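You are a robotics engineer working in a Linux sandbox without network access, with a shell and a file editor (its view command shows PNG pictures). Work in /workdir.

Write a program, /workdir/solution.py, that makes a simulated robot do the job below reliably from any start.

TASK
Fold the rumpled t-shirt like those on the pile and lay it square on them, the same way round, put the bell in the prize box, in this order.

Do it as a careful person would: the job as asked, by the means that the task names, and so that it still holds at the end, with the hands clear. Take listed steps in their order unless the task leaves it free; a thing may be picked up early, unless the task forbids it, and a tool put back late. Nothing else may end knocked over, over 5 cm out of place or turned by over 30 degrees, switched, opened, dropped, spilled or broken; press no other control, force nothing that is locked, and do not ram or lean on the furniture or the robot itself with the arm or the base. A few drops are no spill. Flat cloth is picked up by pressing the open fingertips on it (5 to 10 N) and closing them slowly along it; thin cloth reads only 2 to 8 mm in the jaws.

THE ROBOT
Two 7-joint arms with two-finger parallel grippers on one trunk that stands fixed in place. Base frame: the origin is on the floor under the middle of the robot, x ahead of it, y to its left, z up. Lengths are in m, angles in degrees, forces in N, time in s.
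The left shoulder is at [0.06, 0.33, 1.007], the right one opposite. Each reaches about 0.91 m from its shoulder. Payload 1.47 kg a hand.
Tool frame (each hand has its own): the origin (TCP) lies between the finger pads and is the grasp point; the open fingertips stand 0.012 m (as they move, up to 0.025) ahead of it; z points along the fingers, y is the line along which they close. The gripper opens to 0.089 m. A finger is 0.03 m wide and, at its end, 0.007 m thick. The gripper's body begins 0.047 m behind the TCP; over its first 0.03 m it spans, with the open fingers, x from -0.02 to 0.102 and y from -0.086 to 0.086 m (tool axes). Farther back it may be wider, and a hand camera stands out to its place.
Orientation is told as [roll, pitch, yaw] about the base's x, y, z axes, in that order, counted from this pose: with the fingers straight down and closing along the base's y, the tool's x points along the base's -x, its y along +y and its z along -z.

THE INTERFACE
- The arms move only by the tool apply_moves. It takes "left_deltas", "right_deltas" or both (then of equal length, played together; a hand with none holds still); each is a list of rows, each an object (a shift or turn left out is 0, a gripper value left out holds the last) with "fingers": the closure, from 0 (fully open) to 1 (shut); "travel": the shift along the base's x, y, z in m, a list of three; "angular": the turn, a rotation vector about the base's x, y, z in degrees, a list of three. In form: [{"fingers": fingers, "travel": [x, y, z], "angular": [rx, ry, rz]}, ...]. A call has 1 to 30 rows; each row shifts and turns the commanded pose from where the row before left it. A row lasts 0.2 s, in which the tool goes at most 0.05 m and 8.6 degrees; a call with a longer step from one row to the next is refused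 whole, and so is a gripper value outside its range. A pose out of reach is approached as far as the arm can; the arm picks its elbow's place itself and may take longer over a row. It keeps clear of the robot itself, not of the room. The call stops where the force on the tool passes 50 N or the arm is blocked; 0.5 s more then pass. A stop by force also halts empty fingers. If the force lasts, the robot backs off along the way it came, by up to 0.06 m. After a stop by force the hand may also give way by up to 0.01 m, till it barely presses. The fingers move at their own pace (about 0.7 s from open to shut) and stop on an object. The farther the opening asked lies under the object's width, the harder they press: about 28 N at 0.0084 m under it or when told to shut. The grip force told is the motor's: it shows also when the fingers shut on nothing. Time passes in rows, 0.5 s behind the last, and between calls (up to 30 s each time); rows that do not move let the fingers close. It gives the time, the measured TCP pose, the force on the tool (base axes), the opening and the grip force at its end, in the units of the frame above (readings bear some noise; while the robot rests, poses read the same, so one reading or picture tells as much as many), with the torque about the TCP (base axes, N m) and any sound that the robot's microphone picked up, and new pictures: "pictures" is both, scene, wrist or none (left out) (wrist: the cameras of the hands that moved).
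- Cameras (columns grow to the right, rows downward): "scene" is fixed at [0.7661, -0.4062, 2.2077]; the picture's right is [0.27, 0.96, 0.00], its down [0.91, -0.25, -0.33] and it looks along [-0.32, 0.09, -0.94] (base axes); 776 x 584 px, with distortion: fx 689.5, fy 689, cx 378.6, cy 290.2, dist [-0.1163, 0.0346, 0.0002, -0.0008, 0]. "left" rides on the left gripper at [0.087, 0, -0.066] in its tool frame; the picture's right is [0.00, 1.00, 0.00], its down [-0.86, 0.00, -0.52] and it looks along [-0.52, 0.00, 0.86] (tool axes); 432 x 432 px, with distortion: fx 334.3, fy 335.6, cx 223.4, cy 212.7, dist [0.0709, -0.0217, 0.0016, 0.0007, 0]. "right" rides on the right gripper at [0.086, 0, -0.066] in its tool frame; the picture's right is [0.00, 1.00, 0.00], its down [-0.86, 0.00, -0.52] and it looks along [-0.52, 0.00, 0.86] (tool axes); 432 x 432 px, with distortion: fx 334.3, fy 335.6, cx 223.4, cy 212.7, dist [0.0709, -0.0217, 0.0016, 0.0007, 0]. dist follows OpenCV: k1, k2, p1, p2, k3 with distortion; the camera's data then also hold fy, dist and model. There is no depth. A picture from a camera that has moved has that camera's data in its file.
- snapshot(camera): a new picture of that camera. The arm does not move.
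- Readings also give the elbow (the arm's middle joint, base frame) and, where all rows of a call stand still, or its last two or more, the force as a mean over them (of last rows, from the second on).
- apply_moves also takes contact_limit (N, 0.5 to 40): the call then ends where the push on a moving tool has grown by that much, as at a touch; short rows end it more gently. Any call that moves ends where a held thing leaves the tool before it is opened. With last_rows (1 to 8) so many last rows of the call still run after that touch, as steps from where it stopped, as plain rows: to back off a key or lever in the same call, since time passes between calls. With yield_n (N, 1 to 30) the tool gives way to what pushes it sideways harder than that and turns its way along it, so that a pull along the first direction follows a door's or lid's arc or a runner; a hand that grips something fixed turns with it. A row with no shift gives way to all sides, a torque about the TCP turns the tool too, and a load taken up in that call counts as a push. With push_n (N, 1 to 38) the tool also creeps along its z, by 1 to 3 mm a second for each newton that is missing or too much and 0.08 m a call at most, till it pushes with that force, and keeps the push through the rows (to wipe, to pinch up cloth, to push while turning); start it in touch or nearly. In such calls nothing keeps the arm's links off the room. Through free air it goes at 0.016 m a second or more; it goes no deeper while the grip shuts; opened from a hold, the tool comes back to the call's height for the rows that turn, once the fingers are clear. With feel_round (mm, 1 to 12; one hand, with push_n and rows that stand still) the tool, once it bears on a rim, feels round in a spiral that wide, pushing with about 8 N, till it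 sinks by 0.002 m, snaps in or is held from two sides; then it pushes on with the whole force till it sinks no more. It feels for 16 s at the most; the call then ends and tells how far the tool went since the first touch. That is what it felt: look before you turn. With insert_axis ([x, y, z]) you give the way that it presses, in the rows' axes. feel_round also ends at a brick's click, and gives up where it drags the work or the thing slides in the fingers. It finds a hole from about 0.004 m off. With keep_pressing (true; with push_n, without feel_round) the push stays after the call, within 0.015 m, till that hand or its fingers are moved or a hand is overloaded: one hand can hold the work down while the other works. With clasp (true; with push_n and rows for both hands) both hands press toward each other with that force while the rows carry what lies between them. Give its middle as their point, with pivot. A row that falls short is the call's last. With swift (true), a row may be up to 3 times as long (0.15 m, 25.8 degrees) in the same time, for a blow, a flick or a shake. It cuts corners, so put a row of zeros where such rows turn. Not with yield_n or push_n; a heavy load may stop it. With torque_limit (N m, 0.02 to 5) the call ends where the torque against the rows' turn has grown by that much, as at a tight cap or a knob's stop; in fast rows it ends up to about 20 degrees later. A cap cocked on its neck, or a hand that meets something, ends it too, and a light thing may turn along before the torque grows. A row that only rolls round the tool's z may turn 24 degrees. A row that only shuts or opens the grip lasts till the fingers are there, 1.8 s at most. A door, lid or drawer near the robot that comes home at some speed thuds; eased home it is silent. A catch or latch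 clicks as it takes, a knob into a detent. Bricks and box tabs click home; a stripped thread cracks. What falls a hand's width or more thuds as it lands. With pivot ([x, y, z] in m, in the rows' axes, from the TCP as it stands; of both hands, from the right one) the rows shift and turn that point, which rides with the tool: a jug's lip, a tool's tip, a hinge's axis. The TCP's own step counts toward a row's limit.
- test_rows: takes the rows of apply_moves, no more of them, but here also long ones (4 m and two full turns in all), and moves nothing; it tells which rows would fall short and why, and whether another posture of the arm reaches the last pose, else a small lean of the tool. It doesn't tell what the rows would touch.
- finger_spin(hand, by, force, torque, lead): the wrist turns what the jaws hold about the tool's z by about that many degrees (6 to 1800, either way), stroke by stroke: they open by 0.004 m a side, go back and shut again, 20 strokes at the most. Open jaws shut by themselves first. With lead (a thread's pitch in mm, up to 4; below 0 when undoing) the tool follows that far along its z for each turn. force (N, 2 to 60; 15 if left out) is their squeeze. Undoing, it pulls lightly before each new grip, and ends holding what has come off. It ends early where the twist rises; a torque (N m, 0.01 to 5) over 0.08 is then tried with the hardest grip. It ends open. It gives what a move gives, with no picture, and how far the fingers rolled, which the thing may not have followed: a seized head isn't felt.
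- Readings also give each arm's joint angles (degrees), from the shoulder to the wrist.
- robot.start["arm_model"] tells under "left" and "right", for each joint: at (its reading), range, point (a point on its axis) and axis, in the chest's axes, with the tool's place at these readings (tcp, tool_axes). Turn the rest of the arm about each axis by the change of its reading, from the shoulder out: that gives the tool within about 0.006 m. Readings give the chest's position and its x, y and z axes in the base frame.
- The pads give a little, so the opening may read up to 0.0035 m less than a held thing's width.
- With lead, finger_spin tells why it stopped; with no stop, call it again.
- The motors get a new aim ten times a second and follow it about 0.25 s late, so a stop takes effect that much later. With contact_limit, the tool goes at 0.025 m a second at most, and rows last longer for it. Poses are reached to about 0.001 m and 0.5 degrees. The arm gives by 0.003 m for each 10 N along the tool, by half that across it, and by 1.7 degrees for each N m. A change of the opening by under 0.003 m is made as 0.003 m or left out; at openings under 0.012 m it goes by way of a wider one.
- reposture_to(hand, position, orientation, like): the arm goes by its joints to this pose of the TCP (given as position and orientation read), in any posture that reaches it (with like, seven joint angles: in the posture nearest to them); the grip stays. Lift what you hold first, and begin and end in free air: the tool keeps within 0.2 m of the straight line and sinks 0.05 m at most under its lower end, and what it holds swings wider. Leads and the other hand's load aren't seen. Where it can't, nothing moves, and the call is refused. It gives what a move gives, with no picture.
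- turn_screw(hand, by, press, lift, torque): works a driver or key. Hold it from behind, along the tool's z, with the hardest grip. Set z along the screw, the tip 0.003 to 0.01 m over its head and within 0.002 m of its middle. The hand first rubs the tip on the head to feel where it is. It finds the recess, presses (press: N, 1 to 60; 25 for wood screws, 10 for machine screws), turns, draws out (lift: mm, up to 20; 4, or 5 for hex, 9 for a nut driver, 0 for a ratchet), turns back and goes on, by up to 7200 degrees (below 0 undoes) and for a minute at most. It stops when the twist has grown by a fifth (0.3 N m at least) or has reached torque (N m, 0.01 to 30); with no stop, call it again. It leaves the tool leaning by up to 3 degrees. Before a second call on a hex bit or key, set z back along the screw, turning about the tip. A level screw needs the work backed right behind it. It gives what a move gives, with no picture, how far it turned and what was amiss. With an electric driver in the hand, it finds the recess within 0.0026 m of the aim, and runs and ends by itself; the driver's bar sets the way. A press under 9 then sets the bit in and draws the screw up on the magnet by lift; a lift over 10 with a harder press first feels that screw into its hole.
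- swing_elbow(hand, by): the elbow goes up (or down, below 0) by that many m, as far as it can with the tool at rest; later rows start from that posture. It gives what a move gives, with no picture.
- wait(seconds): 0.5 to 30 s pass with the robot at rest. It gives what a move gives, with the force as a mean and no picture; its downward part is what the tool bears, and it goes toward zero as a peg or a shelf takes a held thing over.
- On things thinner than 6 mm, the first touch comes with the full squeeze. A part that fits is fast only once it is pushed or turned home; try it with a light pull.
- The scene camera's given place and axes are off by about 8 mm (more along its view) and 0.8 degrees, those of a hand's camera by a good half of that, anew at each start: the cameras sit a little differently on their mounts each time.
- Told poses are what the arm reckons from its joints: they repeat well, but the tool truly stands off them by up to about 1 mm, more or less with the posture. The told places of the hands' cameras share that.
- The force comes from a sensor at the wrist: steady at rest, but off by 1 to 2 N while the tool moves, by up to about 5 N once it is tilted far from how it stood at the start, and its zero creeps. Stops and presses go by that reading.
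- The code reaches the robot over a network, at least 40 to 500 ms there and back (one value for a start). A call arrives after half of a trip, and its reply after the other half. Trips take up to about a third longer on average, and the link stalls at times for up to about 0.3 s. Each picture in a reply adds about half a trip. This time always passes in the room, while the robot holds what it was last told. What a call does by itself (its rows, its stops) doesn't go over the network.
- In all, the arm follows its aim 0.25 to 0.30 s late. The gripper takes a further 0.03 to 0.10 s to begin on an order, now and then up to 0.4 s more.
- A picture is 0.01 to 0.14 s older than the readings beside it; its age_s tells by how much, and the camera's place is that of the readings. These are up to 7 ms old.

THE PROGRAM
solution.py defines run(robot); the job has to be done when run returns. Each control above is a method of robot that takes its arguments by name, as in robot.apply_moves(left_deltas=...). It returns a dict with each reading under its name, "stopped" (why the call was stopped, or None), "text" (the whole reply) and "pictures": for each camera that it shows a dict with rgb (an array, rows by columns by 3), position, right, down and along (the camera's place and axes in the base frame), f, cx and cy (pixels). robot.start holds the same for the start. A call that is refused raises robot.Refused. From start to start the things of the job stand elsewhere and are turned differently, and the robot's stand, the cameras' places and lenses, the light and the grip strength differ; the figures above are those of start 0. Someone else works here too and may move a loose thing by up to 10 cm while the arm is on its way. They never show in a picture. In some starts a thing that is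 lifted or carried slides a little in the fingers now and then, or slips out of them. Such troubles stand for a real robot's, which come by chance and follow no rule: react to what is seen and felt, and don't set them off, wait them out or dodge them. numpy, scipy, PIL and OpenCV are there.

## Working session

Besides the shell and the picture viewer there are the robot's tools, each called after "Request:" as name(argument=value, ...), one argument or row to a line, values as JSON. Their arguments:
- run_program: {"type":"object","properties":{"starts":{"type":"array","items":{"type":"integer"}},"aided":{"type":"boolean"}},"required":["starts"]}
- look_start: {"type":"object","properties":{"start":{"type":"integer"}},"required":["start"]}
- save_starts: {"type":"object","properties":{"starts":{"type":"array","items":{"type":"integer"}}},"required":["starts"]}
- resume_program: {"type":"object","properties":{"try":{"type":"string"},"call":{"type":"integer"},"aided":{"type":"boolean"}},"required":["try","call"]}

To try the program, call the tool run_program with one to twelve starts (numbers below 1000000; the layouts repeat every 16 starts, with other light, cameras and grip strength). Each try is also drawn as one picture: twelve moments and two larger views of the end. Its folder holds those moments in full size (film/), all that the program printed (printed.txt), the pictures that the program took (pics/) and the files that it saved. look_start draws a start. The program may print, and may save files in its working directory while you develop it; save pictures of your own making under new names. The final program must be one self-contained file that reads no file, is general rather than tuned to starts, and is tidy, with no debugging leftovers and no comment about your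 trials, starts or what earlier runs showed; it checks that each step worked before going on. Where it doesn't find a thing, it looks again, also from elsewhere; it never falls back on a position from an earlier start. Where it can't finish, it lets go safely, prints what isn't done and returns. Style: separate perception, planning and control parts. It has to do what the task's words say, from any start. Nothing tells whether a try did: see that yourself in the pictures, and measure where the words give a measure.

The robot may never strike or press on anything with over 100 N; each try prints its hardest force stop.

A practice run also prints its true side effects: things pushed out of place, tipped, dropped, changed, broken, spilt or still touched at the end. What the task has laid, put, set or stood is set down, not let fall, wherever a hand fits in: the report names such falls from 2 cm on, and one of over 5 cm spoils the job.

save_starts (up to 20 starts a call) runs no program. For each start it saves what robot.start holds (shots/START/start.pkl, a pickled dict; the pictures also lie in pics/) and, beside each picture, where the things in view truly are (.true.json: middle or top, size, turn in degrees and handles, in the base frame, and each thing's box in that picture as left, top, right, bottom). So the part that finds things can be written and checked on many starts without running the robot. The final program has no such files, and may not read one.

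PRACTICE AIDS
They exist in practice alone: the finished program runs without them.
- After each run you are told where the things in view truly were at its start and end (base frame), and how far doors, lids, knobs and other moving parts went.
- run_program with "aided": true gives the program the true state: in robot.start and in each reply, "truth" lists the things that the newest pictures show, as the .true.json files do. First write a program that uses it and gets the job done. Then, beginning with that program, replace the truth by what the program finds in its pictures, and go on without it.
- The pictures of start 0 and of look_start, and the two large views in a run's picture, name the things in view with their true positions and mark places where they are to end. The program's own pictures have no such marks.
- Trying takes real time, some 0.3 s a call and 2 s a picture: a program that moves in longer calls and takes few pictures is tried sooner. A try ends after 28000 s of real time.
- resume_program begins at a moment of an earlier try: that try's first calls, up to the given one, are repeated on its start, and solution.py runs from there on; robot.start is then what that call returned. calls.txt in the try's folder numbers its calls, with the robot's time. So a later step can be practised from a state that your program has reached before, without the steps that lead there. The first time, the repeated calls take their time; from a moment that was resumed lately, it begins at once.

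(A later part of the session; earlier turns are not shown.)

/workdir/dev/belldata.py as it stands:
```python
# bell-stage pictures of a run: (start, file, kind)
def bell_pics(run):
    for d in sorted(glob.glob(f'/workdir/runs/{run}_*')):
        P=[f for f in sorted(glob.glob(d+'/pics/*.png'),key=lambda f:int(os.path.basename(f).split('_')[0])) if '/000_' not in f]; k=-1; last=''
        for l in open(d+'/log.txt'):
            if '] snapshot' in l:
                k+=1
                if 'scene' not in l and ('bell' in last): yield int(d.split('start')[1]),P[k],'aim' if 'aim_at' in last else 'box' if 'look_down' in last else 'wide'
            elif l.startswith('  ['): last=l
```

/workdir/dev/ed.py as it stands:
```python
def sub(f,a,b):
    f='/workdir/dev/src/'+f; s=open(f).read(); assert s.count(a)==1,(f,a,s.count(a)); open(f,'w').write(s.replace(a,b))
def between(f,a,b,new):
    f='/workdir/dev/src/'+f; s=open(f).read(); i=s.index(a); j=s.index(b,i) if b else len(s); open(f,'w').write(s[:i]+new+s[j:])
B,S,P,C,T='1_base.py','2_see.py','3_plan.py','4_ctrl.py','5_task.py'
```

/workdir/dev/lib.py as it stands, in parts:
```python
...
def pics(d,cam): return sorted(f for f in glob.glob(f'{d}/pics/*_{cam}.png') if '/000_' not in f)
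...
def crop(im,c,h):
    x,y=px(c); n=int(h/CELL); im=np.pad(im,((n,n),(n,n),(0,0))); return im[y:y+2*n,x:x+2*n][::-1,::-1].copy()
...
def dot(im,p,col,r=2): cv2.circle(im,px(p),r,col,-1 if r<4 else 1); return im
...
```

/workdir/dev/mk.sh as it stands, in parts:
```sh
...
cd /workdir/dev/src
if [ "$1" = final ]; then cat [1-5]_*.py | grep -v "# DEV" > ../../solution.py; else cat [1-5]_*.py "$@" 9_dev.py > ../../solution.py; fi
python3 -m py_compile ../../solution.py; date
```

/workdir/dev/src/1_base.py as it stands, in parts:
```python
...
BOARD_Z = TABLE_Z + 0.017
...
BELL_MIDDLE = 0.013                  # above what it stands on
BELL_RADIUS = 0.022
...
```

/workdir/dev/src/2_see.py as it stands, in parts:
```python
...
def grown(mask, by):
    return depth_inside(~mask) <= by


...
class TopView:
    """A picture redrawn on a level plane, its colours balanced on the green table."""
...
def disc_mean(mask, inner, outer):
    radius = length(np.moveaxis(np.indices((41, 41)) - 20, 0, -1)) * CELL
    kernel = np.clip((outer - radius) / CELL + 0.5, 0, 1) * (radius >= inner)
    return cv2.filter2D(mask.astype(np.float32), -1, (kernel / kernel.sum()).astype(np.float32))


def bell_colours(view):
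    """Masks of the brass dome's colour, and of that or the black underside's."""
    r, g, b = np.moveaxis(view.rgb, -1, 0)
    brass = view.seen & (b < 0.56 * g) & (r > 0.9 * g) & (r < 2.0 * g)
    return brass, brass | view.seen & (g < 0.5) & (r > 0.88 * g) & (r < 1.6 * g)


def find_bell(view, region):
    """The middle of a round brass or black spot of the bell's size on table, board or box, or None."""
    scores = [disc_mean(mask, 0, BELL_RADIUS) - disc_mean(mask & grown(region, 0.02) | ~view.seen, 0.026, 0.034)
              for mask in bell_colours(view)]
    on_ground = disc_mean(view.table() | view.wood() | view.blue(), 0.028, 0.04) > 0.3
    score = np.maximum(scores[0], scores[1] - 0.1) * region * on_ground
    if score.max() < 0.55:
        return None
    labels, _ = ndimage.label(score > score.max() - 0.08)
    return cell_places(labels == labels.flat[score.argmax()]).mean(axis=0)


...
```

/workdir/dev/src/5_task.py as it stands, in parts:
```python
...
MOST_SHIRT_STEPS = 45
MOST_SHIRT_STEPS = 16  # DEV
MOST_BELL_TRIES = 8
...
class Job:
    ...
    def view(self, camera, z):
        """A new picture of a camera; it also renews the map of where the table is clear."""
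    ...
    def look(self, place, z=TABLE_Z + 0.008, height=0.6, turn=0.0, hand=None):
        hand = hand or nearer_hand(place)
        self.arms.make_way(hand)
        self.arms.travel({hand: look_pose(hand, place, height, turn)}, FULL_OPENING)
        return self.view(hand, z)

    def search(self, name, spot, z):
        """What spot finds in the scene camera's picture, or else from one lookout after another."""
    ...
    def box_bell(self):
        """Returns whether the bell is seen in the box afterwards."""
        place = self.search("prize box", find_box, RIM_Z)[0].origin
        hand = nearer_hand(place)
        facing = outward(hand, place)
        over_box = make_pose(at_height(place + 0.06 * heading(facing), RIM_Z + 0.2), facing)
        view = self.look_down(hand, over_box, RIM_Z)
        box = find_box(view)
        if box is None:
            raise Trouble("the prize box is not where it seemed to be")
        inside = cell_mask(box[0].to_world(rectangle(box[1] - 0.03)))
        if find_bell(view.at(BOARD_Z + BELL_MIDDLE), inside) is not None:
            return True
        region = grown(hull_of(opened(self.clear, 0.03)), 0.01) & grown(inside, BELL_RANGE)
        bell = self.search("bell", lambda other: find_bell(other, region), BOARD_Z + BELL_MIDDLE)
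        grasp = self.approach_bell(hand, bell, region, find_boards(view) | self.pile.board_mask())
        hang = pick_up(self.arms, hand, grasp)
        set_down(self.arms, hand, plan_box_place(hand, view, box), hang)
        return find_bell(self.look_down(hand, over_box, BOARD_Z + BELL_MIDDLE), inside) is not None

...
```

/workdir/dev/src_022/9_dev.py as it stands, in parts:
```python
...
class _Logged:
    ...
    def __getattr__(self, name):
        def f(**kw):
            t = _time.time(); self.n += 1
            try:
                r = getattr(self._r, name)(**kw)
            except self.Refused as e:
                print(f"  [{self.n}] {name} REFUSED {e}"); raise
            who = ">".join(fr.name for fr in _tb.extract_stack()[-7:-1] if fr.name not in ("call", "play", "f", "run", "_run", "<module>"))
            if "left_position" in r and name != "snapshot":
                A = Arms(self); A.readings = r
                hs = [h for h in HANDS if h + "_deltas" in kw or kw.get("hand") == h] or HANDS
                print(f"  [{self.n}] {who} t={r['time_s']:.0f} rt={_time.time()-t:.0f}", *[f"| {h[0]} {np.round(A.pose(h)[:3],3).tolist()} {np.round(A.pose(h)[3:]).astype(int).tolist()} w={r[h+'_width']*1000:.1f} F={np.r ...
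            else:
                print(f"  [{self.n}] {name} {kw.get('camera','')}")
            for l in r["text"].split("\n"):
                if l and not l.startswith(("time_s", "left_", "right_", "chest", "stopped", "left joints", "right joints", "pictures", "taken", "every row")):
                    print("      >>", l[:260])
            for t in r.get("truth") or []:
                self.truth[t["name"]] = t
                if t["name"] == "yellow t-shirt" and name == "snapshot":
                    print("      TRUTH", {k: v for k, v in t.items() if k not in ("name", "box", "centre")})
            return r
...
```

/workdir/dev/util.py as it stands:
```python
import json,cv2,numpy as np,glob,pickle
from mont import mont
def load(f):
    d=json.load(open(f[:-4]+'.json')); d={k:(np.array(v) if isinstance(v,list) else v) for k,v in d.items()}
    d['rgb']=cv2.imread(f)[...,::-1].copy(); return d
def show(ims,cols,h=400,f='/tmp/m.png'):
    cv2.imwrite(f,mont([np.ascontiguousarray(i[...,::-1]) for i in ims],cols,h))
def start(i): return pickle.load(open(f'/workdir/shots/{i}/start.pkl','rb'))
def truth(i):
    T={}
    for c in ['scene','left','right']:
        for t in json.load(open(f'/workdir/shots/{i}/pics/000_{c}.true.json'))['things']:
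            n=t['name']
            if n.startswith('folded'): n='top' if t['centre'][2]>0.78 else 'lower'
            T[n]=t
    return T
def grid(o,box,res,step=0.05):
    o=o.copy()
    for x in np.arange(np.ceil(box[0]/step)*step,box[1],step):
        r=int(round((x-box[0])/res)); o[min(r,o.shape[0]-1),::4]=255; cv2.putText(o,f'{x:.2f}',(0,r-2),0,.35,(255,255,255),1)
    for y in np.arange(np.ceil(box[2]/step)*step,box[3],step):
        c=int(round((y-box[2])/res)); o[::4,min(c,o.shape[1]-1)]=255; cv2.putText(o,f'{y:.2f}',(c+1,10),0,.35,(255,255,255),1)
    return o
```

```bash
cd /workdir/dev && python3 - <<'E'
exec(open('ed.py').read())
sub(S,"""    scores = [disc_mean(mask, 0, BELL_RADIUS) - disc_mean(mask & grown(region, 0.02) | ~view.seen, 0.026, 0.034)
              for mask in bell_colours(view)]""","""    scores = [disc_mean(mask, 0, BELL_RADIUS) - disc_mean(mask | ~view.seen, 0.026, 0.034)
              for mask in bell_colours(view) & grown(region, 0.015)]""")
sub(T,"MOST_SHIRT_STEPS = 16  # DEV","MOST_SHIRT_STEPS = 11  # DEV")
E
python3 /tmp/t8.py | grep -v "false None$" | cut -c1-110; time python3 fake.py 2>&1 | cut -c1-200 | tail -32
```

```text
/022_start32 scene [-0.007  0.002] false None B0 [-2  5]-59 [-3  5]-58 B1
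/022_start34 scene [-0.001 -0.009] false None B0 [3 0]-17 [5 0]-17 B1
/022_start35 scene [-0.012 -0.017] false None B0 [ 2 -7]-23 [ 2 -7]-23 B1
/022_start36 scene [-0.003  0.011] false None B0 [-12   0]28 [-12   0]28 B1
/022_start37 scene [0.028 0.018] false [ 0.27  -0.722] B0 [6 3]33 [6 3]33 B0 [ 40 -47]45 [ 39 -48]44 B1
/022_start39 scene [-0.014 -0.008] false None B0 [ 59 -28]-21 [ 60 -29]-22 B0 [ 60 -29]-23 [ 60 -29]-23 B0 [ 6
/022_start40 scene [ 0.019 -0.002] false None B0 [9 8]18 [10  5]21 B0 [18 -3]21 [18 -5]21 B1
/022_start42 scene [-0.015 -0.017] false None B0 [2 4]15 [2 4]15 B1
/022_start44 scene [-0.018  0.003] false None B0 [-2  7]10 [-2  5]12 B1
/022_start45 scene [-0.019 -0.01 ] false None B0 [5 7]-15 [5 7]-15 B1
/022_start46 scene [ 0.015 -0.005] false None B0 [6 0]-21 [4 0]-23 B1
/022_start47 scene [0.002 0.003] false None B0 - - B0 - - B0 - - B0 - B0 - - B0 - -
/013_start18 scene [ 0.009 -0.016] false [ 0.285 -0.909]
   hold by two ends 0.07 {'left': [[0.45, 0.28, 0.74, -75.94, 0.0, 0.0], [0.26, 0.24, 1.13, -90.0, 0.0, 0.0], [0.7, 0.33, 0.75, -90.0, -0.0, -0.0]], 'right': [[0.54, -0.07, 0.74, 104.06, 0.0, 0.0], [0
STEP by the sleeves match 0.734 (1,) True True [0.737 0.35 ] -89 [0.508 0.497 0.395]
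   hold by the sleeves 0.28 {'left': [[0.83, 0.34, 0.74, 48.79, 20.0, 0.0], [0.22, 0.32, 1.13, 90.0, 0.0, 0.0], [0.66, 0.35, 0.75, 90.0, 0.0, 0.0]], 'right': [[0.51, -0.02, 0.74, 48.79, 0.0, 0.0], [0.
STEP by two ends match 0.898 () False True [ 0.613 -0.172] 96 [0.51  0.434 0.398]
   hold by two ends 0.23 {'left': [[0.39, 0.21, 0.74, -42.47, 0.0, 0.0], [0.3, 0.28, 1.13, -90.0, -0.0, -0.0], [0.74, 0.29, 0.75, -90.0, -0.0, -0.0]], 'right': [[0.77, -0.14, 0.74, -42.47, 12.0, 0.0],
STEP first side match 0.882 () True True [ 0.414 -0.173] 80 [0.519 0.497 0.39 ]
   first side {1: (np.float64(90.0), [0.1, 0.1, 0.0, 1.3]), -1: (np.float64(40.0), [0.1, 0.1, 0.0, 1.3])}
   hold first side 1.4 {'left': [[0.39, 0.26, 0.74, -95.19, 0.0, 0.0], [0.72, 0.3, 1.1, -90.0, 0.56, 10.91], [0.34, 0.3, 0.75, -90.0, -0.0, -0.0]], 'right': [[0.35, -0.14, 0.74, 84.81, 0.0, 0.0], [0.7
STEP second side match 0.911 (-1,) True True [ 0.582 -0.164] 90 [0.468 0.326 0.517]
   hold second side 0.0 {'left': [[0.49, 0.28, 0.74, -92.12, 0.0, 0.0], [0.65, 0.29, 0.9, -92.12, -0.0, -0.0], [0.51, 0.3, 0.75, -92.12, 0.0, 0.0]], 'right': [[0.48, -0.16, 0.74, 87.88, 0.0, 0.0], [0.
   strip [[-2.0, -1.0, -1.0, 1.0, 1.0, 5.0, 10.0], [3.0, 3.0, 1.0, 1.0, 0.0, 2.0, 4.0]] -0.001 0.506
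STEP stack match 0.907 (1, -1) True True [ 0.574 -0.168] 89 [0.515 0.501 0.208]
   pile Pile(frame=Frame(origin=array([ 0.556, -0.406]), angle=2.815556764602661), size=array([0.236, 0.211]), board=Frame(origin=array([ 0.563, -0.403]), angle=2.815556764602661), board_size=array([0
   pile Pile(frame=Frame(origin=array([ 0.556, -0.403]), angle=2.9108378887176514), size=array([0.236, 0.211]), board=Frame(origin=array([ 0.563, -0.404]), angle=2.9108378887176514), board_size=array(
Trying again: the pile's board did not slide as far as it was pushed.
   strip [[-1.0, -2.0, -2.0, 0.0, 2.0, 4.0, 8.0], [3.0, 1.0, 1.0, 1.0, 1.0, 4.0, 6.0]] -0.003 0.504
STEP stack match 0.907 (1, -1) True True [ 0.575 -0.168] 89 [0.512 0.499 0.208]
   pile Pile(frame=Frame(origin=array([ 0.556, -0.406]), angle=2.815556764602661), size=array([0.236, 0.211]), board=Frame(origin=array([ 0.563, -0.403]), angle=2.815556764602661), board_size=array([0
   pile Pile(frame=Frame(origin=array([ 0.556, -0.403]), angle=2.9108378887176514), size=array([0.236, 0.211]), board=Frame(origin=array([ 0.563, -0.404]), angle=2.9108378887176514), board_size=array(
Trying again: the pile's board did not slide as far as it was pushed.
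   strip [[-1.0, -2.0, -2.0, 0.0, 2.0, 4.0, 8.0], [3.0, 1.0, 1.0, 1.0, 1.0, 4.0, 6.0]] -0.003 0.504
STEP stack match 0.907 (1, -1) True True [ 0.575 -0.168] 89 [0.512 0.501 0.208]
   pile Pile(frame=Frame(origin=array([ 0.556, -0.406]), angle=2.815556764602661), size=array([0.236, 0.211]), board=Frame(origin=array([ 0.563, -0.403]), angle=2.815556764602661), board_size=array([0
   pile Pile(frame=Frame(origin=array([ 0.556, -0.403]), angle=2.9108378887176514), size=array([0.236, 0.211]), board=Frame(origin=array([ 0.563, -0.404]), angle=2.9108378887176514), board_size=array(
Trying again: the pile's board did not slide as far as it was pushed.
Not done: the t-shirt does not lie folded on the pile.
   bell [0.25, -0.299, 0.744, -6.298, 0.0, 0.0]
   bell [0.245, -0.3, 0.744, -1.074, 0.0, 0.0]
   below [ 0.248 -0.3  ] [ 0.251 -0.3  ]
Trying again: the bell is not between the fingers.
Not done: the bell is not in the prize box.
sim time 293.1999999999999
real	0m29.212s
user	0m31.218s
sys	0m1.454s
```

```bash
cd /workdir/dev && cat > /tmp/t9.py <<'E'
exec(open('/workdir/dev/lib.py').read())
ims=[]
for d,c in (('022_start37',(.27,-.722)),('013_start18',(.285,-.909))):
    v=TopView(load(pics('/workdir/runs/'+d,'scene')[0]),BOARD_Z+BELL_MIDDLE,False); c=np.array(c)
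    a,b=bell_colours(v); im=np.clip(v.rgb**.5*150,0,255).astype(np.uint8); m=im.copy(); m[b]=(255,255,255); m[a]=(255,255,0)
    ims+=[crop(im,c,.2),crop(dot(m,c,(255,0,0),11),c,.2)]
show(ims,4,350)
E
python3 /tmp/t9.py
```

```text
(no output)
```

View /tmp/m.png

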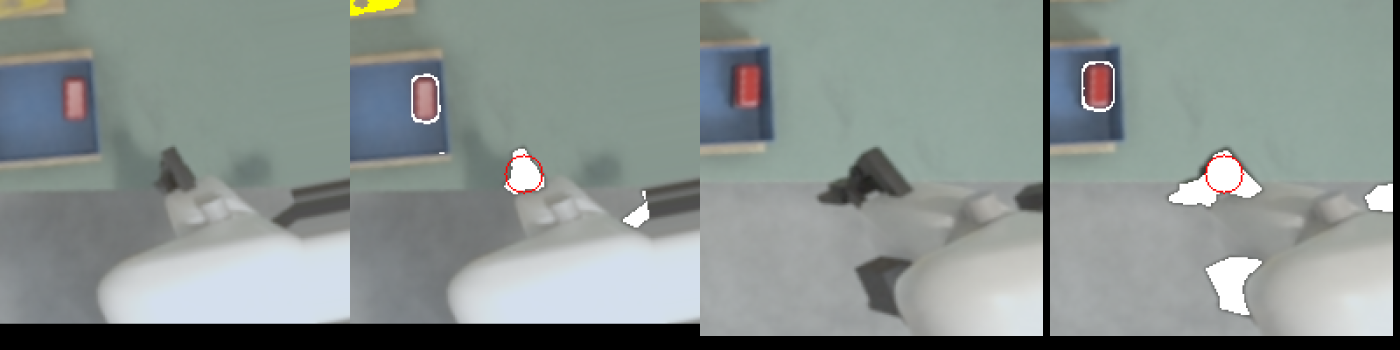

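```bash
cd /workdir/dev && python3 - <<'E'
exec(open('ed.py').read())
sub(T,"""        bell = self.search("bell", lambda other: find_bell(other, region), BOARD_Z + BELL_MIDDLE)
""","""        bell = find_bell(self.look(place, BOARD_Z + BELL_MIDDLE), region)
        if bell is None:
            bell = self.search("bell", lambda other: find_bell(other, region), BOARD_Z + BELL_MIDDLE)
""")
sub('9_dev.py','"taken", "every row"','"taken", "every row", "stops so far"')
E
./mk.sh; cat rv.py pv.py
```

```text
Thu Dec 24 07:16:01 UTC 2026
# rv.py RUN [h] [first] [starts...]: per start, the view on which each step was decided + short log
exec(open('/workdir/dev/lib.py').read())
import re
run=sys.argv[1]; h=int(sys.argv[2]) if len(sys.argv)>2 else 220; first=int(sys.argv[3]) if len(sys.argv)>3 else 1
rows=[]
for d in sorted(glob.glob(f'/workdir/runs/{run}_*'),key=lambda d:int(d.split('start')[1])):
    n=d.split('start')[1]
    if sys.argv[4:] and n not in sys.argv[4:]: continue
    L=open(d+'/log.txt').read().split('\n')
    P=[f for f in sorted(glob.glob(d+'/pics/*.png'),key=lambda f:int(os.path.basename(f).split('_')[0])) if '/000_' not in f]; k=-1
    out=[]; F=[]
    for l in L:
        if '] snapshot' in l: k+=1
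        if l.startswith(('STEP','VERDICT')):
            m=re.match(r'STEP (.*) match (\S+)',l); t=''.join(w[0] for w in m[1].split())+':'+m[2][1:4] if m else '<'+l[8:150]+'>'
            out.append(t); F.append((P[k],t[:9]))
        elif l and not l.startswith(' '):
            t='<'+l.replace('Trying again: ','')[:90]+'>'
            if t not in out[-3:]: out.append(t)
    T=re.findall(r' t=(\d+)',' '.join(L))
    print(n,f'(L{int(n)%16})',' '.join(out),'sim',T[-1])
    ims=[]
    for f,t in F[first:][:1900//h]:
        v=TopView(load(f),TABLE_Z+.008,'scene' not in f); g=v.garments()
        c=min((cell_places(m).mean(0) for m in g),key=lambda c:length(c-v.eye[:2]-[.07,0])) if g else v.eye[:2]
        ims.append(label(cv2.resize(crop(img(v),c,.34),(h,h),interpolation=cv2.INTER_AREA)[...,::-1].copy(),f's{n} '+os.path.basename(f)[:5]+' '+t))
    if ims: rows.append(np.hstack(ims))
W=max(r.shape[1] for r in rows); cv2.imwrite('/tmp/m.png',np.vstack([np.pad(r,((0,0),(0,W-r.shape[1]),(0,0))) for r in rows]))
# pv.py RUN: strip and packet pictures
exec(open('/workdir/dev/prof.py').read().split('if __name')[0])
ims=[]
for d in sorted(glob.glob(f'/workdir/runs/{sys.argv[1]}_*'),key=lambda d:int(d.split('start')[1])):
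    P=[f for f in sorted(glob.glob(d+'/pics/*.png'),key=lambda f:int(os.path.basename(f).split('_')[0])) if '/000_' not in f]; k=-1; n=d.split('start')[1]
    for l in open(d+'/log.txt'):
        if '] snapshot' in l: k+=1
        if l.startswith('STEP stack'): st=(P[k],l)
        if l.startswith('VERDICT'):
            v,F,t=prof(P[k]); print(n,t)
            def cut(v,F,a,b,w):
                uv=np.stack(np.meshgrid(np.arange(b,a,-.001),np.arange(w,-w,-.001),indexing='ij'),-1)
                px_=pixel_of(v.picture,at_height(F.to_world(uv),v.z)-v.eye); return cv2.remap(v.picture['rgb'],px_,None,cv2.INTER_CUBIC)
            sv,S=shirt_of(*st)
            ims.append(label(np.hstack([cv2.resize(cut(sv,S.frame,-.03,.51,.135),(150,300),interpolation=cv2.INTER_AREA),cut(v,F,-.15,.15,.15)[:300]]),n))
show(ims,4,300)
```

Request:
run_program(
  starts=[48,49,50,52,54,55,57,58,59,61,62,63],
  aided=true,
)

```text
start 48: the program ran to its end; ended at 369 s after 153 calls; force stops 0; side effects: none; picture: runs/024_start48/film.png
truly, at the start (base frame, m): yellow t-shirt middle [0.58, 0.052, 0.775], its own corners (two of the hem, then the upper outer ends) [[0.515, 0.042, 0.741], [0.576, 0.076, 0.741], [0.682, 0.017, 0.741], [0.594, 0.009, 0.741]], the middle of its top edge [0.59, 0.027, 0.816], 17% lying open; bell middle [0.301, -0.515, 0.754], turned 14.0 degrees; club box top [0.304, -0.769, 0.761], turned -92.0 degrees; prize board middle [0.305, -0.706, 0.748], turned -92.0 degrees; folded yellow t-shirt middle [0.548, -0.731, 0.788], turned -86.0 degrees; folded yellow t-shirt middle [0.559, -0.724, 0.767], turned -89.0 degrees
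truly, at the end (base frame, m): yellow t-shirt middle [0.546, -0.726, 0.812], its own corners (two of the hem, then the upper outer ends) [[0.671, -0.672, 0.811], [0.672, -0.792, 0.808], [0.589, -0.725, 0.803], [0.542, -0.687, 0.823]], the middle of its top edge [0.662, -0.732, 0.808], 27% lying open; bell middle [0.308, -0.758, 0.775], turned -45.0 degrees; club box top [0.304, -0.769, 0.761], turned -92.0 degrees; prize box middle [0.304, -0.769, 0.774], turned -92.0 degrees; prize board middle [0.305, -0.706, 0.748], turned -92.0 degrees; red reflector middle [0.312, -0.815, 0.772], turned -6.0 degrees
truly, parts that move: light switch rocker turns from -7 (shut) to 7 (open) degrees: 7 at the start, 7 to 7 on the way, 7 at the end

start 49: the program ran to its end; ended at 360 s after 154 calls; force stops 0; side effects: none; picture: runs/024_start49/film.png
truly, at the start (base frame, m): yellow t-shirt middle [0.767, 0.396, 0.775], its own corners (two of the hem, then the upper outer ends) [[0.72, 0.351, 0.741], [0.75, 0.414, 0.741], [0.87, 0.428, 0.741], [0.804, 0.37, 0.741]], the middle of its top edge [0.79, 0.382, 0.816], 17% lying open; bell middle [0.39, -0.21, 0.773], turned 10.0 degrees; club box top [0.374, -0.394, 0.761], turned -88.0 degrees; prize board middle [0.371, -0.331, 0.748], turned -88.0 degrees; prize box middle [0.374, -0.394, 0.774], turned -88.0 degrees
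truly, at the end (base frame, m): yellow t-shirt middle [0.591, -0.346, 0.811], its own corners (two of the hem, then the upper outer ends) [[0.717, -0.274, 0.815], [0.709, -0.404, 0.807], [0.652, -0.355, 0.81], [0.626, -0.369, 0.803]], the middle of its top edge [0.707, -0.343, 0.807], 29% lying open; bell middle [0.377, -0.379, 0.777], turned -97.0 degrees; club box top [0.374, -0.394, 0.761], turned -88.0 degrees; red reflector middle [0.386, -0.438, 0.772], turned -2.0 degrees

start 50: the program ran to its end; ended at 398 s after 151 calls; force stops 0; side effects: none; picture: runs/024_start50/film.png
truly, at the start (base frame, m): yellow t-shirt middle [0.654, 0.045, 0.775], its own corners (two of the hem, then the upper outer ends) [[0.594, 0.019, 0.741], [0.644, 0.068, 0.741], [0.762, 0.039, 0.741], [0.68, 0.008, 0.741]], the middle of its top edge [0.671, 0.024, 0.816], 17% lying open; bell middle [0.298, -0.479, 0.759], turned 146.0 degrees; club box top [0.368, -0.7, 0.761], turned -87.0 degrees; prize board middle [0.365, -0.637, 0.748], turned -87.0 degrees; prize box middle [0.368, -0.7, 0.774], turned -87.0 degrees; folded yellow t-shirt middle [0.601, -0.659, 0.788], turned -88.0 degrees; folded yellow t-shirt middle [0.61, -0.654, 0.767], turned -91.0 degrees; red reflector middle [0.38, -0.744, 0.772], turned -1.0 degrees; t-shirt board middle [0.607, -0.656, 0.748], turned -89.0 degrees
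truly, at the end (base frame, m): yellow t-shirt middle [0.601, -0.649, 0.812], its own corners (two of the hem, then the upper outer ends) [[0.716, -0.562, 0.808], [0.715, -0.72, 0.811], [0.66, -0.631, 0.805], [0.625, -0.617, 0.817]], the middle of its top edge [0.723, -0.643, 0.798], 29% lying open; bell middle [0.365, -0.683, 0.777], turned 112.0 degrees; club box top [0.368, -0.7, 0.761], turned -87.0 degrees; prize box middle [0.368, -0.7, 0.774], turned -87.0 degrees; red reflector middle [0.38, -0.745, 0.772], turned -1.0 degrees; prize board middle [0.365, -0.637, 0.748], turned -87.0 degrees

start 52: the program ran to its end; ended at 299 s after 123 calls; force stops 0; side effects: none; picture: runs/024_start52/film.png
truly, at the start (base frame, m): yellow t-shirt middle [0.6, 0.616, 0.775], its own corners (two of the hem, then the upper outer ends) [[0.546, 0.579, 0.741], [0.586, 0.636, 0.741], [0.707, 0.629, 0.741], [0.632, 0.583, 0.741]], the middle of its top edge [0.62, 0.598, 0.816], 17% lying open; bell middle [0.282, 0.034, 0.773], turned -123.0 degrees; club box top [0.316, -0.122, 0.761], turned -93.0 degrees; prize board middle [0.319, -0.059, 0.748], turned -93.0 degrees; prize box middle [0.316, -0.122, 0.774], turned -93.0 degrees; folded yellow t-shirt middle [0.548, -0.114, 0.788], turned -83.0 degrees; red reflector middle [0.323, -0.167, 0.772], turned -7.0 degrees; folded yellow t-shirt middle [0.56, -0.104, 0.767], turned -85.0 degrees; t-shirt board middle [0.554, -0.111, 0.748], turned -84.0 degrees
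truly, at the end (base frame, m): yellow t-shirt middle [0.545, -0.113, 0.812], its own corners (two of the hem, then the upper outer ends) [[0.663, -0.04, 0.804], [0.643, -0.148, 0.816], [0.588, -0.121, 0.809], [0.6, -0.083, 0.809]], the middle of its top edge [0.666, -0.1, 0.8], 27% lying open; bell middle [0.319, -0.104, 0.777], turned -96.0 degrees; club box top [0.316, -0.122, 0.761], turned -93.0 degrees
truly, parts that move: light switch rocker turns from -7 (shut) to 7 (open) degrees: 7 at the start, 7 to 7 on the way, 7 at the end

start 54: the program ran to its end; ended at 357 s after 150 calls; force stops 0; side effects: none; picture: runs/024_start54/film.png
truly, at the start (base frame, m): yellow t-shirt middle [0.673, 0.083, 0.775], its own corners (two of the hem, then the upper outer ends) [[0.613, 0.057, 0.741], [0.663, 0.106, 0.741], [0.781, 0.077, 0.741], [0.699, 0.046, 0.741]], the middle of its top edge [0.69, 0.062, 0.816], 17% lying open; bell middle [0.298, -0.492, 0.773], turned -127.0 degrees; club box top [0.33, -0.621, 0.761], turned -91.0 degrees; prize board middle [0.331, -0.558, 0.748], turned -91.0 degrees; prize box middle [0.33, -0.621, 0.774], turned -91.0 degrees; red reflector middle [0.339, -0.666, 0.772], turned -5.0 degrees; folded yellow t-shirt middle [0.548, -0.643, 0.788], turned -87.0 degrees; folded yellow t-shirt middle [0.558, -0.637, 0.767], turned -90.0 degrees; t-shirt board middle [0.554, -0.64, 0.748], turned -88.0 degrees
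truly, at the end (base frame, m): yellow t-shirt middle [0.546, -0.64, 0.812], its own corners (two of the hem, then the upper outer ends) [[0.659, -0.569, 0.81], [0.662, -0.691, 0.809], [0.607, -0.628, 0.81], [0.587, -0.616, 0.803]], the middle of its top edge [0.666, -0.643, 0.8], 28% lying open; bell middle [0.327, -0.609, 0.777], turned -138.0 degrees; club box top [0.33, -0.621, 0.761], turned -91.0 degrees; red reflector middle [0.339, -0.666, 0.772], turned -5.0 degrees; prize box middle [0.33, -0.621, 0.774], turned -91.0 degrees; prize board middle [0.331, -0.558, 0.748], turned -91.0 degrees

start 55: the program ran to its end; ended at 437 s after 153 calls; force stops 0; side effects: none; picture: runs/024_start55/film.png
truly, at the start (base frame, m): yellow t-shirt middle [0.786, 0.292, 0.775], its own corners (two of the hem, then the upper outer ends) [[0.731, 0.256, 0.741], [0.772, 0.313, 0.741], [0.893, 0.304, 0.741], [0.817, 0.259, 0.741]], the middle of its top edge [0.806, 0.274, 0.816], 17% lying open; bell middle [0.457, -0.254, 0.773], turned 55.0 degrees; club box top [0.414, -0.434, 0.761], turned -94.0 degrees; prize board middle [0.419, -0.371, 0.748], turned -94.0 degrees; prize box middle [0.414, -0.434, 0.774], turned -94.0 degrees; red reflector middle [0.42, -0.48, 0.772], turned -8.0 degrees; folded yellow t-shirt middle [0.65, -0.422, 0.788], turned -89.0 degrees; folded yellow t-shirt middle [0.659, -0.418, 0.767], turned -92.0 degrees; t-shirt board middle [0.656, -0.419, 0.748], turned -91.0 degrees
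truly, at the end (base frame, m): yellow t-shirt middle [0.648, -0.416, 0.812], its own corners (two of the hem, then the upper outer ends) [[0.77, -0.36, 0.805], [0.77, -0.473, 0.807], [0.701, -0.411, 0.804], [0.688, -0.385, 0.81]], the middle of its top edge [0.764, -0.42, 0.8], 27% lying open; bell middle [0.425, -0.42, 0.777], turned -38.0 degrees; club box top [0.414, -0.434, 0.761], turned -94.0 degrees; red reflector middle [0.421, -0.48, 0.772], turned -8.0 degrees

start 57: the program ran to its end; ended at 315 s after 139 calls; force stops 0; side effects: none; picture: runs/024_start57/film.png
truly, at the start (base frame, m): yellow t-shirt middle [0.672, 0.492, 0.775], its own corners (two of the hem, then the upper outer ends) [[0.611, 0.468, 0.741], [0.663, 0.515, 0.741], [0.78, 0.481, 0.741], [0.696, 0.453, 0.741]], the middle of its top edge [0.688, 0.47, 0.816], 17% lying open; bell middle [0.273, -0.196, 0.773], turned 142.0 degrees; club box top [0.321, -0.364, 0.761], turned -89.0 degrees; folded yellow t-shirt middle [0.55, -0.317, 0.788], turned -84.0 degrees; folded yellow t-shirt middle [0.562, -0.308, 0.767], turned -87.0 degrees; t-shirt board middle [0.555, -0.314, 0.748], turned -85.0 degrees; prize board middle [0.32, -0.301, 0.748], turned -89.0 degrees; prize box middle [0.321, -0.364, 0.774], turned -89.0 degrees; red reflector middle [0.331, -0.409, 0.772], turned -3.0 degrees
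truly, at the end (base frame, m): yellow t-shirt middle [0.546, -0.315, 0.813], its own corners (two of the hem, then the upper outer ends) [[0.666, -0.261, 0.803], [0.642, -0.333, 0.818], [0.604, -0.329, 0.812], [0.6, -0.296, 0.807]], the middle of its top edge [0.659, -0.308, 0.8], 26% lying open; bell middle [0.321, -0.352, 0.777], turned -40.0 degrees; club box top [0.321, -0.364, 0.761], turned -90.0 degrees; red reflector middle [0.331, -0.409, 0.772], turned -4.0 degrees
truly, parts that move: light switch rocker turns from -7 (shut) to 7 (open) degrees: 7 at the start, 7 to 7 on the way, 7 at the end

start 58: the program ran to its end; ended at 396 s after 151 calls; force stops 0; side effects: none; picture: runs/024_start58/film.png
truly, at the start (base frame, m): yellow t-shirt middle [0.659, 0.442, 0.775], its own corners (two of the hem, then the upper outer ends) [[0.601, 0.411, 0.741], [0.647, 0.464, 0.741], [0.767, 0.442, 0.741], [0.687, 0.406, 0.741]], the middle of its top edge [0.677, 0.421, 0.816], 17% lying open; bell middle [0.383, -0.195, 0.773], turned 33.0 degrees; club box top [0.418, -0.337, 0.761], turned -93.0 degrees; prize board middle [0.422, -0.274, 0.748], turned -93.0 degrees; prize box middle [0.418, -0.337, 0.774], turned -93.0 degrees; red reflector middle [0.425, -0.382, 0.772], turned -7.0 degrees
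truly, at the end (base frame, m): yellow t-shirt middle [0.634, -0.301, 0.811], its own corners (two of the hem, then the upper outer ends) [[0.755, -0.21, 0.816], [0.76, -0.36, 0.807], [0.683, -0.283, 0.808], [0.683, -0.318, 0.811]], the middle of its top edge [0.752, -0.308, 0.808], 29% lying open; bell middle [0.422, -0.314, 0.777], turned 96.0 degrees; club box top [0.418, -0.337, 0.761], turned -93.0 degrees

start 59: the program ran to its end; ended at 374 s after 158 calls; force stops 0; side effects: none; picture: runs/024_start59/film.png
truly, at the start (base frame, m): yellow t-shirt middle [0.694, 0.368, 0.775], its own corners (two of the hem, then the upper outer ends) [[0.644, 0.326, 0.741], [0.678, 0.387, 0.741], [0.799, 0.392, 0.741], [0.729, 0.339, 0.741]], the middle of its top edge [0.716, 0.352, 0.816], 18% lying open; bell middle [0.312, -0.196, 0.773], turned -118.0 degrees; club box top [0.315, -0.374, 0.761], turned -92.0 degrees; prize board middle [0.317, -0.311, 0.748], turned -92.0 degrees; prize box middle [0.315, -0.374, 0.774], turned -92.0 degrees; folded yellow t-shirt middle [0.542, -0.368, 0.788], turned -85.0 degrees; folded yellow t-shirt middle [0.554, -0.36, 0.767], turned -88.0 degrees; red reflector middle [0.324, -0.419, 0.772], turned -6.0 degrees; t-shirt board middle [0.547, -0.365, 0.748], turned -86.0 degrees
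truly, at the end (base frame, m): yellow t-shirt middle [0.535, -0.363, 0.812], its own corners (two of the hem, then the upper outer ends) [[0.658, -0.301, 0.805], [0.655, -0.418, 0.806], [0.576, -0.335, 0.804], [0.567, -0.39, 0.817]], the middle of its top edge [0.659, -0.36, 0.81], 26% lying open; bell middle [0.314, -0.356, 0.777], turned 115.0 degrees; club box top [0.315, -0.374, 0.761], turned -92.0 degrees; red reflector middle [0.324, -0.419, 0.772], turned -6.0 degrees

start 61: the program ran to its end; ended at 362 s after 150 calls; force stops 0; side effects: none; picture: runs/024_start61/film.png
truly, at the start (base frame, m): yellow t-shirt middle [0.661, 0.381, 0.775], its own corners (two of the hem, then the upper outer ends) [[0.599, 0.362, 0.741], [0.654, 0.405, 0.741], [0.767, 0.362, 0.741], [0.682, 0.341, 0.741]], the middle of its top edge [0.675, 0.357, 0.816], 17% lying open; bell middle [0.332, -0.312, 0.764], turned -58.0 degrees; club box top [0.425, -0.456, 0.761], turned -87.0 degrees; prize board middle [0.421, -0.394, 0.748], turned -87.0 degrees; prize box middle [0.425, -0.456, 0.774], turned -87.0 degrees; red reflector middle [0.437, -0.501, 0.772], turned -1.0 degrees; folded yellow t-shirt middle [0.641, -0.412, 0.788], turned -85.0 degrees; folded yellow t-shirt middle [0.653, -0.404, 0.767], turned -88.0 degrees; t-shirt board middle [0.646, -0.409, 0.748], turned -86.0 degrees
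truly, at the end (base frame, m): yellow t-shirt middle [0.636, -0.413, 0.811], its own corners (two of the hem, then the upper outer ends) [[0.754, -0.37, 0.806], [0.767, -0.479, 0.814], [0.673, -0.415, 0.814], [0.677, -0.404, 0.804]], the middle of its top edge [0.753, -0.406, 0.81], 28% lying open; bell middle [0.42, -0.452, 0.777], turned -144.0 degrees; club box top [0.425, -0.456, 0.761], turned -87.0 degrees; red reflector middle [0.437, -0.501, 0.772], turned -1.0 degrees

start 62: the program ran to its end; ended at 374 s after 151 calls; force stops 0; side effects: none; picture: runs/024_start62/film.png
truly, at the start (base frame, m): yellow t-shirt middle [0.774, 0.467, 0.775], its own corners (two of the hem, then the upper outer ends) [[0.709, 0.467, 0.741], [0.775, 0.492, 0.741], [0.87, 0.418, 0.741], [0.783, 0.423, 0.741]], the middle of its top edge [0.781, 0.441, 0.816], 17% lying open; bell middle [0.328, -0.229, 0.759], turned -107.0 degrees; club box top [0.43, -0.376, 0.761], turned -85.0 degrees; prize board middle [0.425, -0.314, 0.748], turned -85.0 degrees; prize box middle [0.43, -0.376, 0.774], turned -85.0 degrees; folded yellow t-shirt middle [0.646, -0.326, 0.788], turned -85.0 degrees; red reflector middle [0.444, -0.42, 0.772], turned 1.0 degrees; folded yellow t-shirt middle [0.658, -0.318, 0.767], turned -88.0 degrees; t-shirt board middle [0.651, -0.323, 0.748], turned -87.0 degrees
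truly, at the end (base frame, m): yellow t-shirt middle [0.638, -0.323, 0.813], its own corners (two of the hem, then the upper outer ends) [[0.753, -0.235, 0.81], [0.756, -0.366, 0.805], [0.697, -0.311, 0.81], [0.666, -0.317, 0.815]], the middle of its top edge [0.76, -0.329, 0.8], 28% lying open; bell middle [0.429, -0.367, 0.777], turned 164.0 degrees; club box top [0.43, -0.376, 0.761], turned -85.0 degrees

start 63: the program ran to its end; ended at 389 s after 177 calls; force stops 0; side effects: none; picture: runs/024_start63/film.png
truly, at the start (base frame, m): yellow t-shirt middle [0.676, 0.445, 0.775], its own corners (two of the hem, then the upper outer ends) [[0.618, 0.414, 0.741], [0.664, 0.466, 0.741], [0.784, 0.446, 0.741], [0.704, 0.409, 0.741]], the middle of its top edge [0.694, 0.424, 0.816], 17% lying open; bell middle [0.389, -0.053, 0.754], turned 176.0 degrees; club box top [0.366, -0.305, 0.761], turned -94.0 degrees; folded yellow t-shirt middle [0.599, -0.248, 0.788], turned -88.0 degrees; prize board middle [0.37, -0.242, 0.748], turned -94.0 degrees; folded yellow t-shirt middle [0.607, -0.243, 0.767], turned -91.0 degrees; prize box middle [0.366, -0.305, 0.774], turned -94.0 degrees; t-shirt board middle [0.604, -0.245, 0.748], turned -89.0 degrees; red reflector middle [0.373, -0.35, 0.772], turned -8.0 degrees
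truly, at the end (base frame, m): yellow t-shirt middle [0.597, -0.249, 0.811], its own corners (two of the hem, then the upper outer ends) [[0.721, -0.181, 0.806], [0.714, -0.299, 0.811], [0.65, -0.225, 0.804], [0.65, -0.283, 0.82]], the middle of its top edge [0.715, -0.255, 0.807], 28% lying open; bell middle [0.37, -0.284, 0.775], turned -136.0 degrees; club box top [0.366, -0.305, 0.761], turned -94.0 degrees
```

```bash
cd /workdir/dev && cp -r src src_024 && python3 rv.py 024 200 && cp /tmp/m.png /tmp/m1.png && python3 pv.py 024; cat pk.py prof.py
```

```text
48 (L0) boe:.32 bte:.72 bts:.74 bth:.74 fs:.93 ss:.94 s:.95 <beyond [[0.004, 0.009], [0.007, -0.005]] ink 1098 [ 0.007 -0.027]> <END real 1844> sim 368
49 (L1) boe:.31 bte:.67 bts:.76 bth:.74 fs:.93 ss:.94 s:.96 <beyond [[0.005, 0.009], [0.007, 0.015]] ink 1326 [-0.005 -0.003]> <END real 1709> sim 359
50 (L2) boe:.31 bte:.67 bts:.74 bth:.77 fs:.93 ss:.95 s:.95 <beyond [[0.006, 0.001], [0.013, 0.011]] ink 1338 [-0.002 -0.003]> <END real 1898> sim 397
52 (L4) boe:.31 bte:.65 bth:.73 fs:.94 ss:.94 s:.95 <beyond [[0.007, -0.005], [0.013, 0.005]] ink 1411 [ 0.003 -0.001]> <END real 1521> sim 298
54 (L6) boe:.31 bte:.69 bts:.77 bth:.74 fs:.92 ss:.94 s:.95 <beyond [[0.006, 0.009], [0.009, 0.005]] ink 1292 [-0.006 -0.004]> <END real 1776> sim 357
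55 (L7) boe:.31 bte:.68 bts:.77 bth:.73 fs:.92 ss:.94 s:.94 <beyond [[0.004, 0.005], [0.008, -0.005]] ink 1285 [-0.004 -0.007]> <END real 1903> sim 436
57 (L9) boe:.31 bte:.71 bth:.71 fs:.92 ss:.93 s:.95 <beyond [[0.008, -0.005], [0.008, -0.002]] ink 1246 [-0.005 -0.012]> <the bell is no longer under the hand.> <END real 1412> sim 315
58 (L10) boe:.31 bte:.77 bts:.77 bth:.74 fs:.94 ss:.94 s:.95 <beyond [[0.004, 0.003], [0.004, 0.008]] ink 1371 [-0.004 -0.007]> <END real 1898> sim 396
59 (L11) boe:.32 bte:.72 bts:.76 bth:.74 <Withdrawing the arms joint by joint: the left hand fell short of its aim.> <The left arm keeps its posture: a move was refused (it found no way there; nothing moved).> <an arm could not be withdrawn.> fs:.92 ss:.94 s:.93 <beyond [[0.007, -0.006], [0.006, 0.001]] ink 1077 [-0.019 -0.019]> <END real 1725> sim 374
61 (L13) boe:.31 bte:.70 bts:.78 bth:.73 fs:.93 ss:.94 s:.95 <beyond [[0.004, 0.012], [0.002, 0.0]] ink 1287 [-0.004 -0.005]> <END real 1650> sim 362
62 (L14) boe:.30 bte:.75 bts:.78 bth:.74 fs:.93 ss:.92 s:.95 <beyond [[0.009, 0.009], [0.008, 0.003]] ink 1317 [-0.012 -0.016]> <END real 1754> sim 373
63 (L15) boe:.31 bte:.72 bts:.76 bth:.73 fs:.93 ss:.94 s:.94 <beyond [[0.006, 0.005], [0.013, 0.002]] ink 1444 [-0.001 -0.   ]> <the bell is not where it was.> <END real 1847> sim 388
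48 size [0.247 0.219] fill 0.87 W 188 192 196 200 204 206 212 216 212
49 size [0.243 0.232] fill 0.88 W 192 198 204 212 220 224 228 230 210
50 size [0.25  0.222] fill 0.87 W 185 193 193 199 205 213 217 221 217
52 size [0.255 0.215] fill 0.90 W 193 197 195 201 205 209 211 213 209
54 size [0.247 0.221] fill 0.86 W 184 189 194 203 211 215 219 220 212
55 size [0.244 0.208] fill 0.89 W 188 190 190 194 196 198 206 208 204
57 size [0.25  0.202] fill 0.89 W 187 187 187 193 195 197 199 201 201
58 size [0.243 0.223] fill 0.90 W 192 197 204 209 214 217 220 221 210
59 size [0.247 0.201] fill 0.91 W 185 183 189 193 197 199 199 199 199
61 size [0.242 0.221] fill 0.88 W 186 186 194 202 204 210 216 220 208
62 size [0.255 0.222] fill 0.87 W 195 199 199 204 209 213 219 219 217
63 size [0.253 0.218] fill 0.88 W 192 196 200 206 208 212 217 216 208
# pk.py RUN: strip and packet as the truth has them
exec(open('/workdir/dev/lib.py').read())
TOP={}
for i in range(16):
    for j in (i,i+16):
        try: TOP[i]=truth(j)['top']; break
        except Exception: pass
def desc(t,F=None):
    c=np.array(t['corners'])[:,:2]; o=np.array(t['own_corners'])[:,:2]; n=np.array(t['neck'])[:2]
    F=F or Frame(c.mean(0),bearing(n-c.mean(0)))
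    f=lambda p:' '.join(f'{a*1000:.0f},{b*1000:.0f}' for a,b in F.to_local(p))
    l=F.to_local(c); c=c[np.lexsort((l[:,1],l[:,0]>0))]
    return f"cor {f(c)} | hem {f(o[:2])} | slv {f(o[2:])} | neck {f(n[None])} top {t['top_z']}"
if __name__=='__main__':
  for d in sorted(glob.glob(f'/workdir/runs/{sys.argv[1]}_*'),key=lambda d:int(d.split('start')[1])):
    n=int(d.split('start')[1]); t=None; P=None
    for l in open(d+'/log.txt'):
        if 'TRUTH' in l: t=eval(l[l.index('{'):])
        if l.startswith('   pile'): a=re.search(r'\[ *(\S+) *, *(\S+) *\]\), angle=(\S+?)\)',l); P=Frame(np.array([float(a[1]),float(a[2])]),float(a[3]))
        if l.startswith('STEP stack'): print(n,'strip ',desc(t))
        if l.startswith('VERDICT'): print(n,'packet',desc(t,P))
exec(open('/workdir/dev/lib.py').read())
def prof(f,z=.815):
    v=TopView(load(f),z); m=min(v.garments(),key=lambda m:length(cell_places(m).mean(0)-v.eye[:2]-[.07,0])); p=cell_places(m)
    F,s=box_along(p,0); l=F.to_local(p)
    return v,F,f"size {s.round(3)} fill {m.sum()*CELL**2/s.prod():.2f} W "+' '.join(f'{np.ptp(l[abs(l[:,0]-u)<.003,1])*1000:.0f}' for u in np.arange(-.1,.101,.025))
if __name__=='__main__':
    for f in sys.argv[1:]: print(f[-28:],prof(f)[2])
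```

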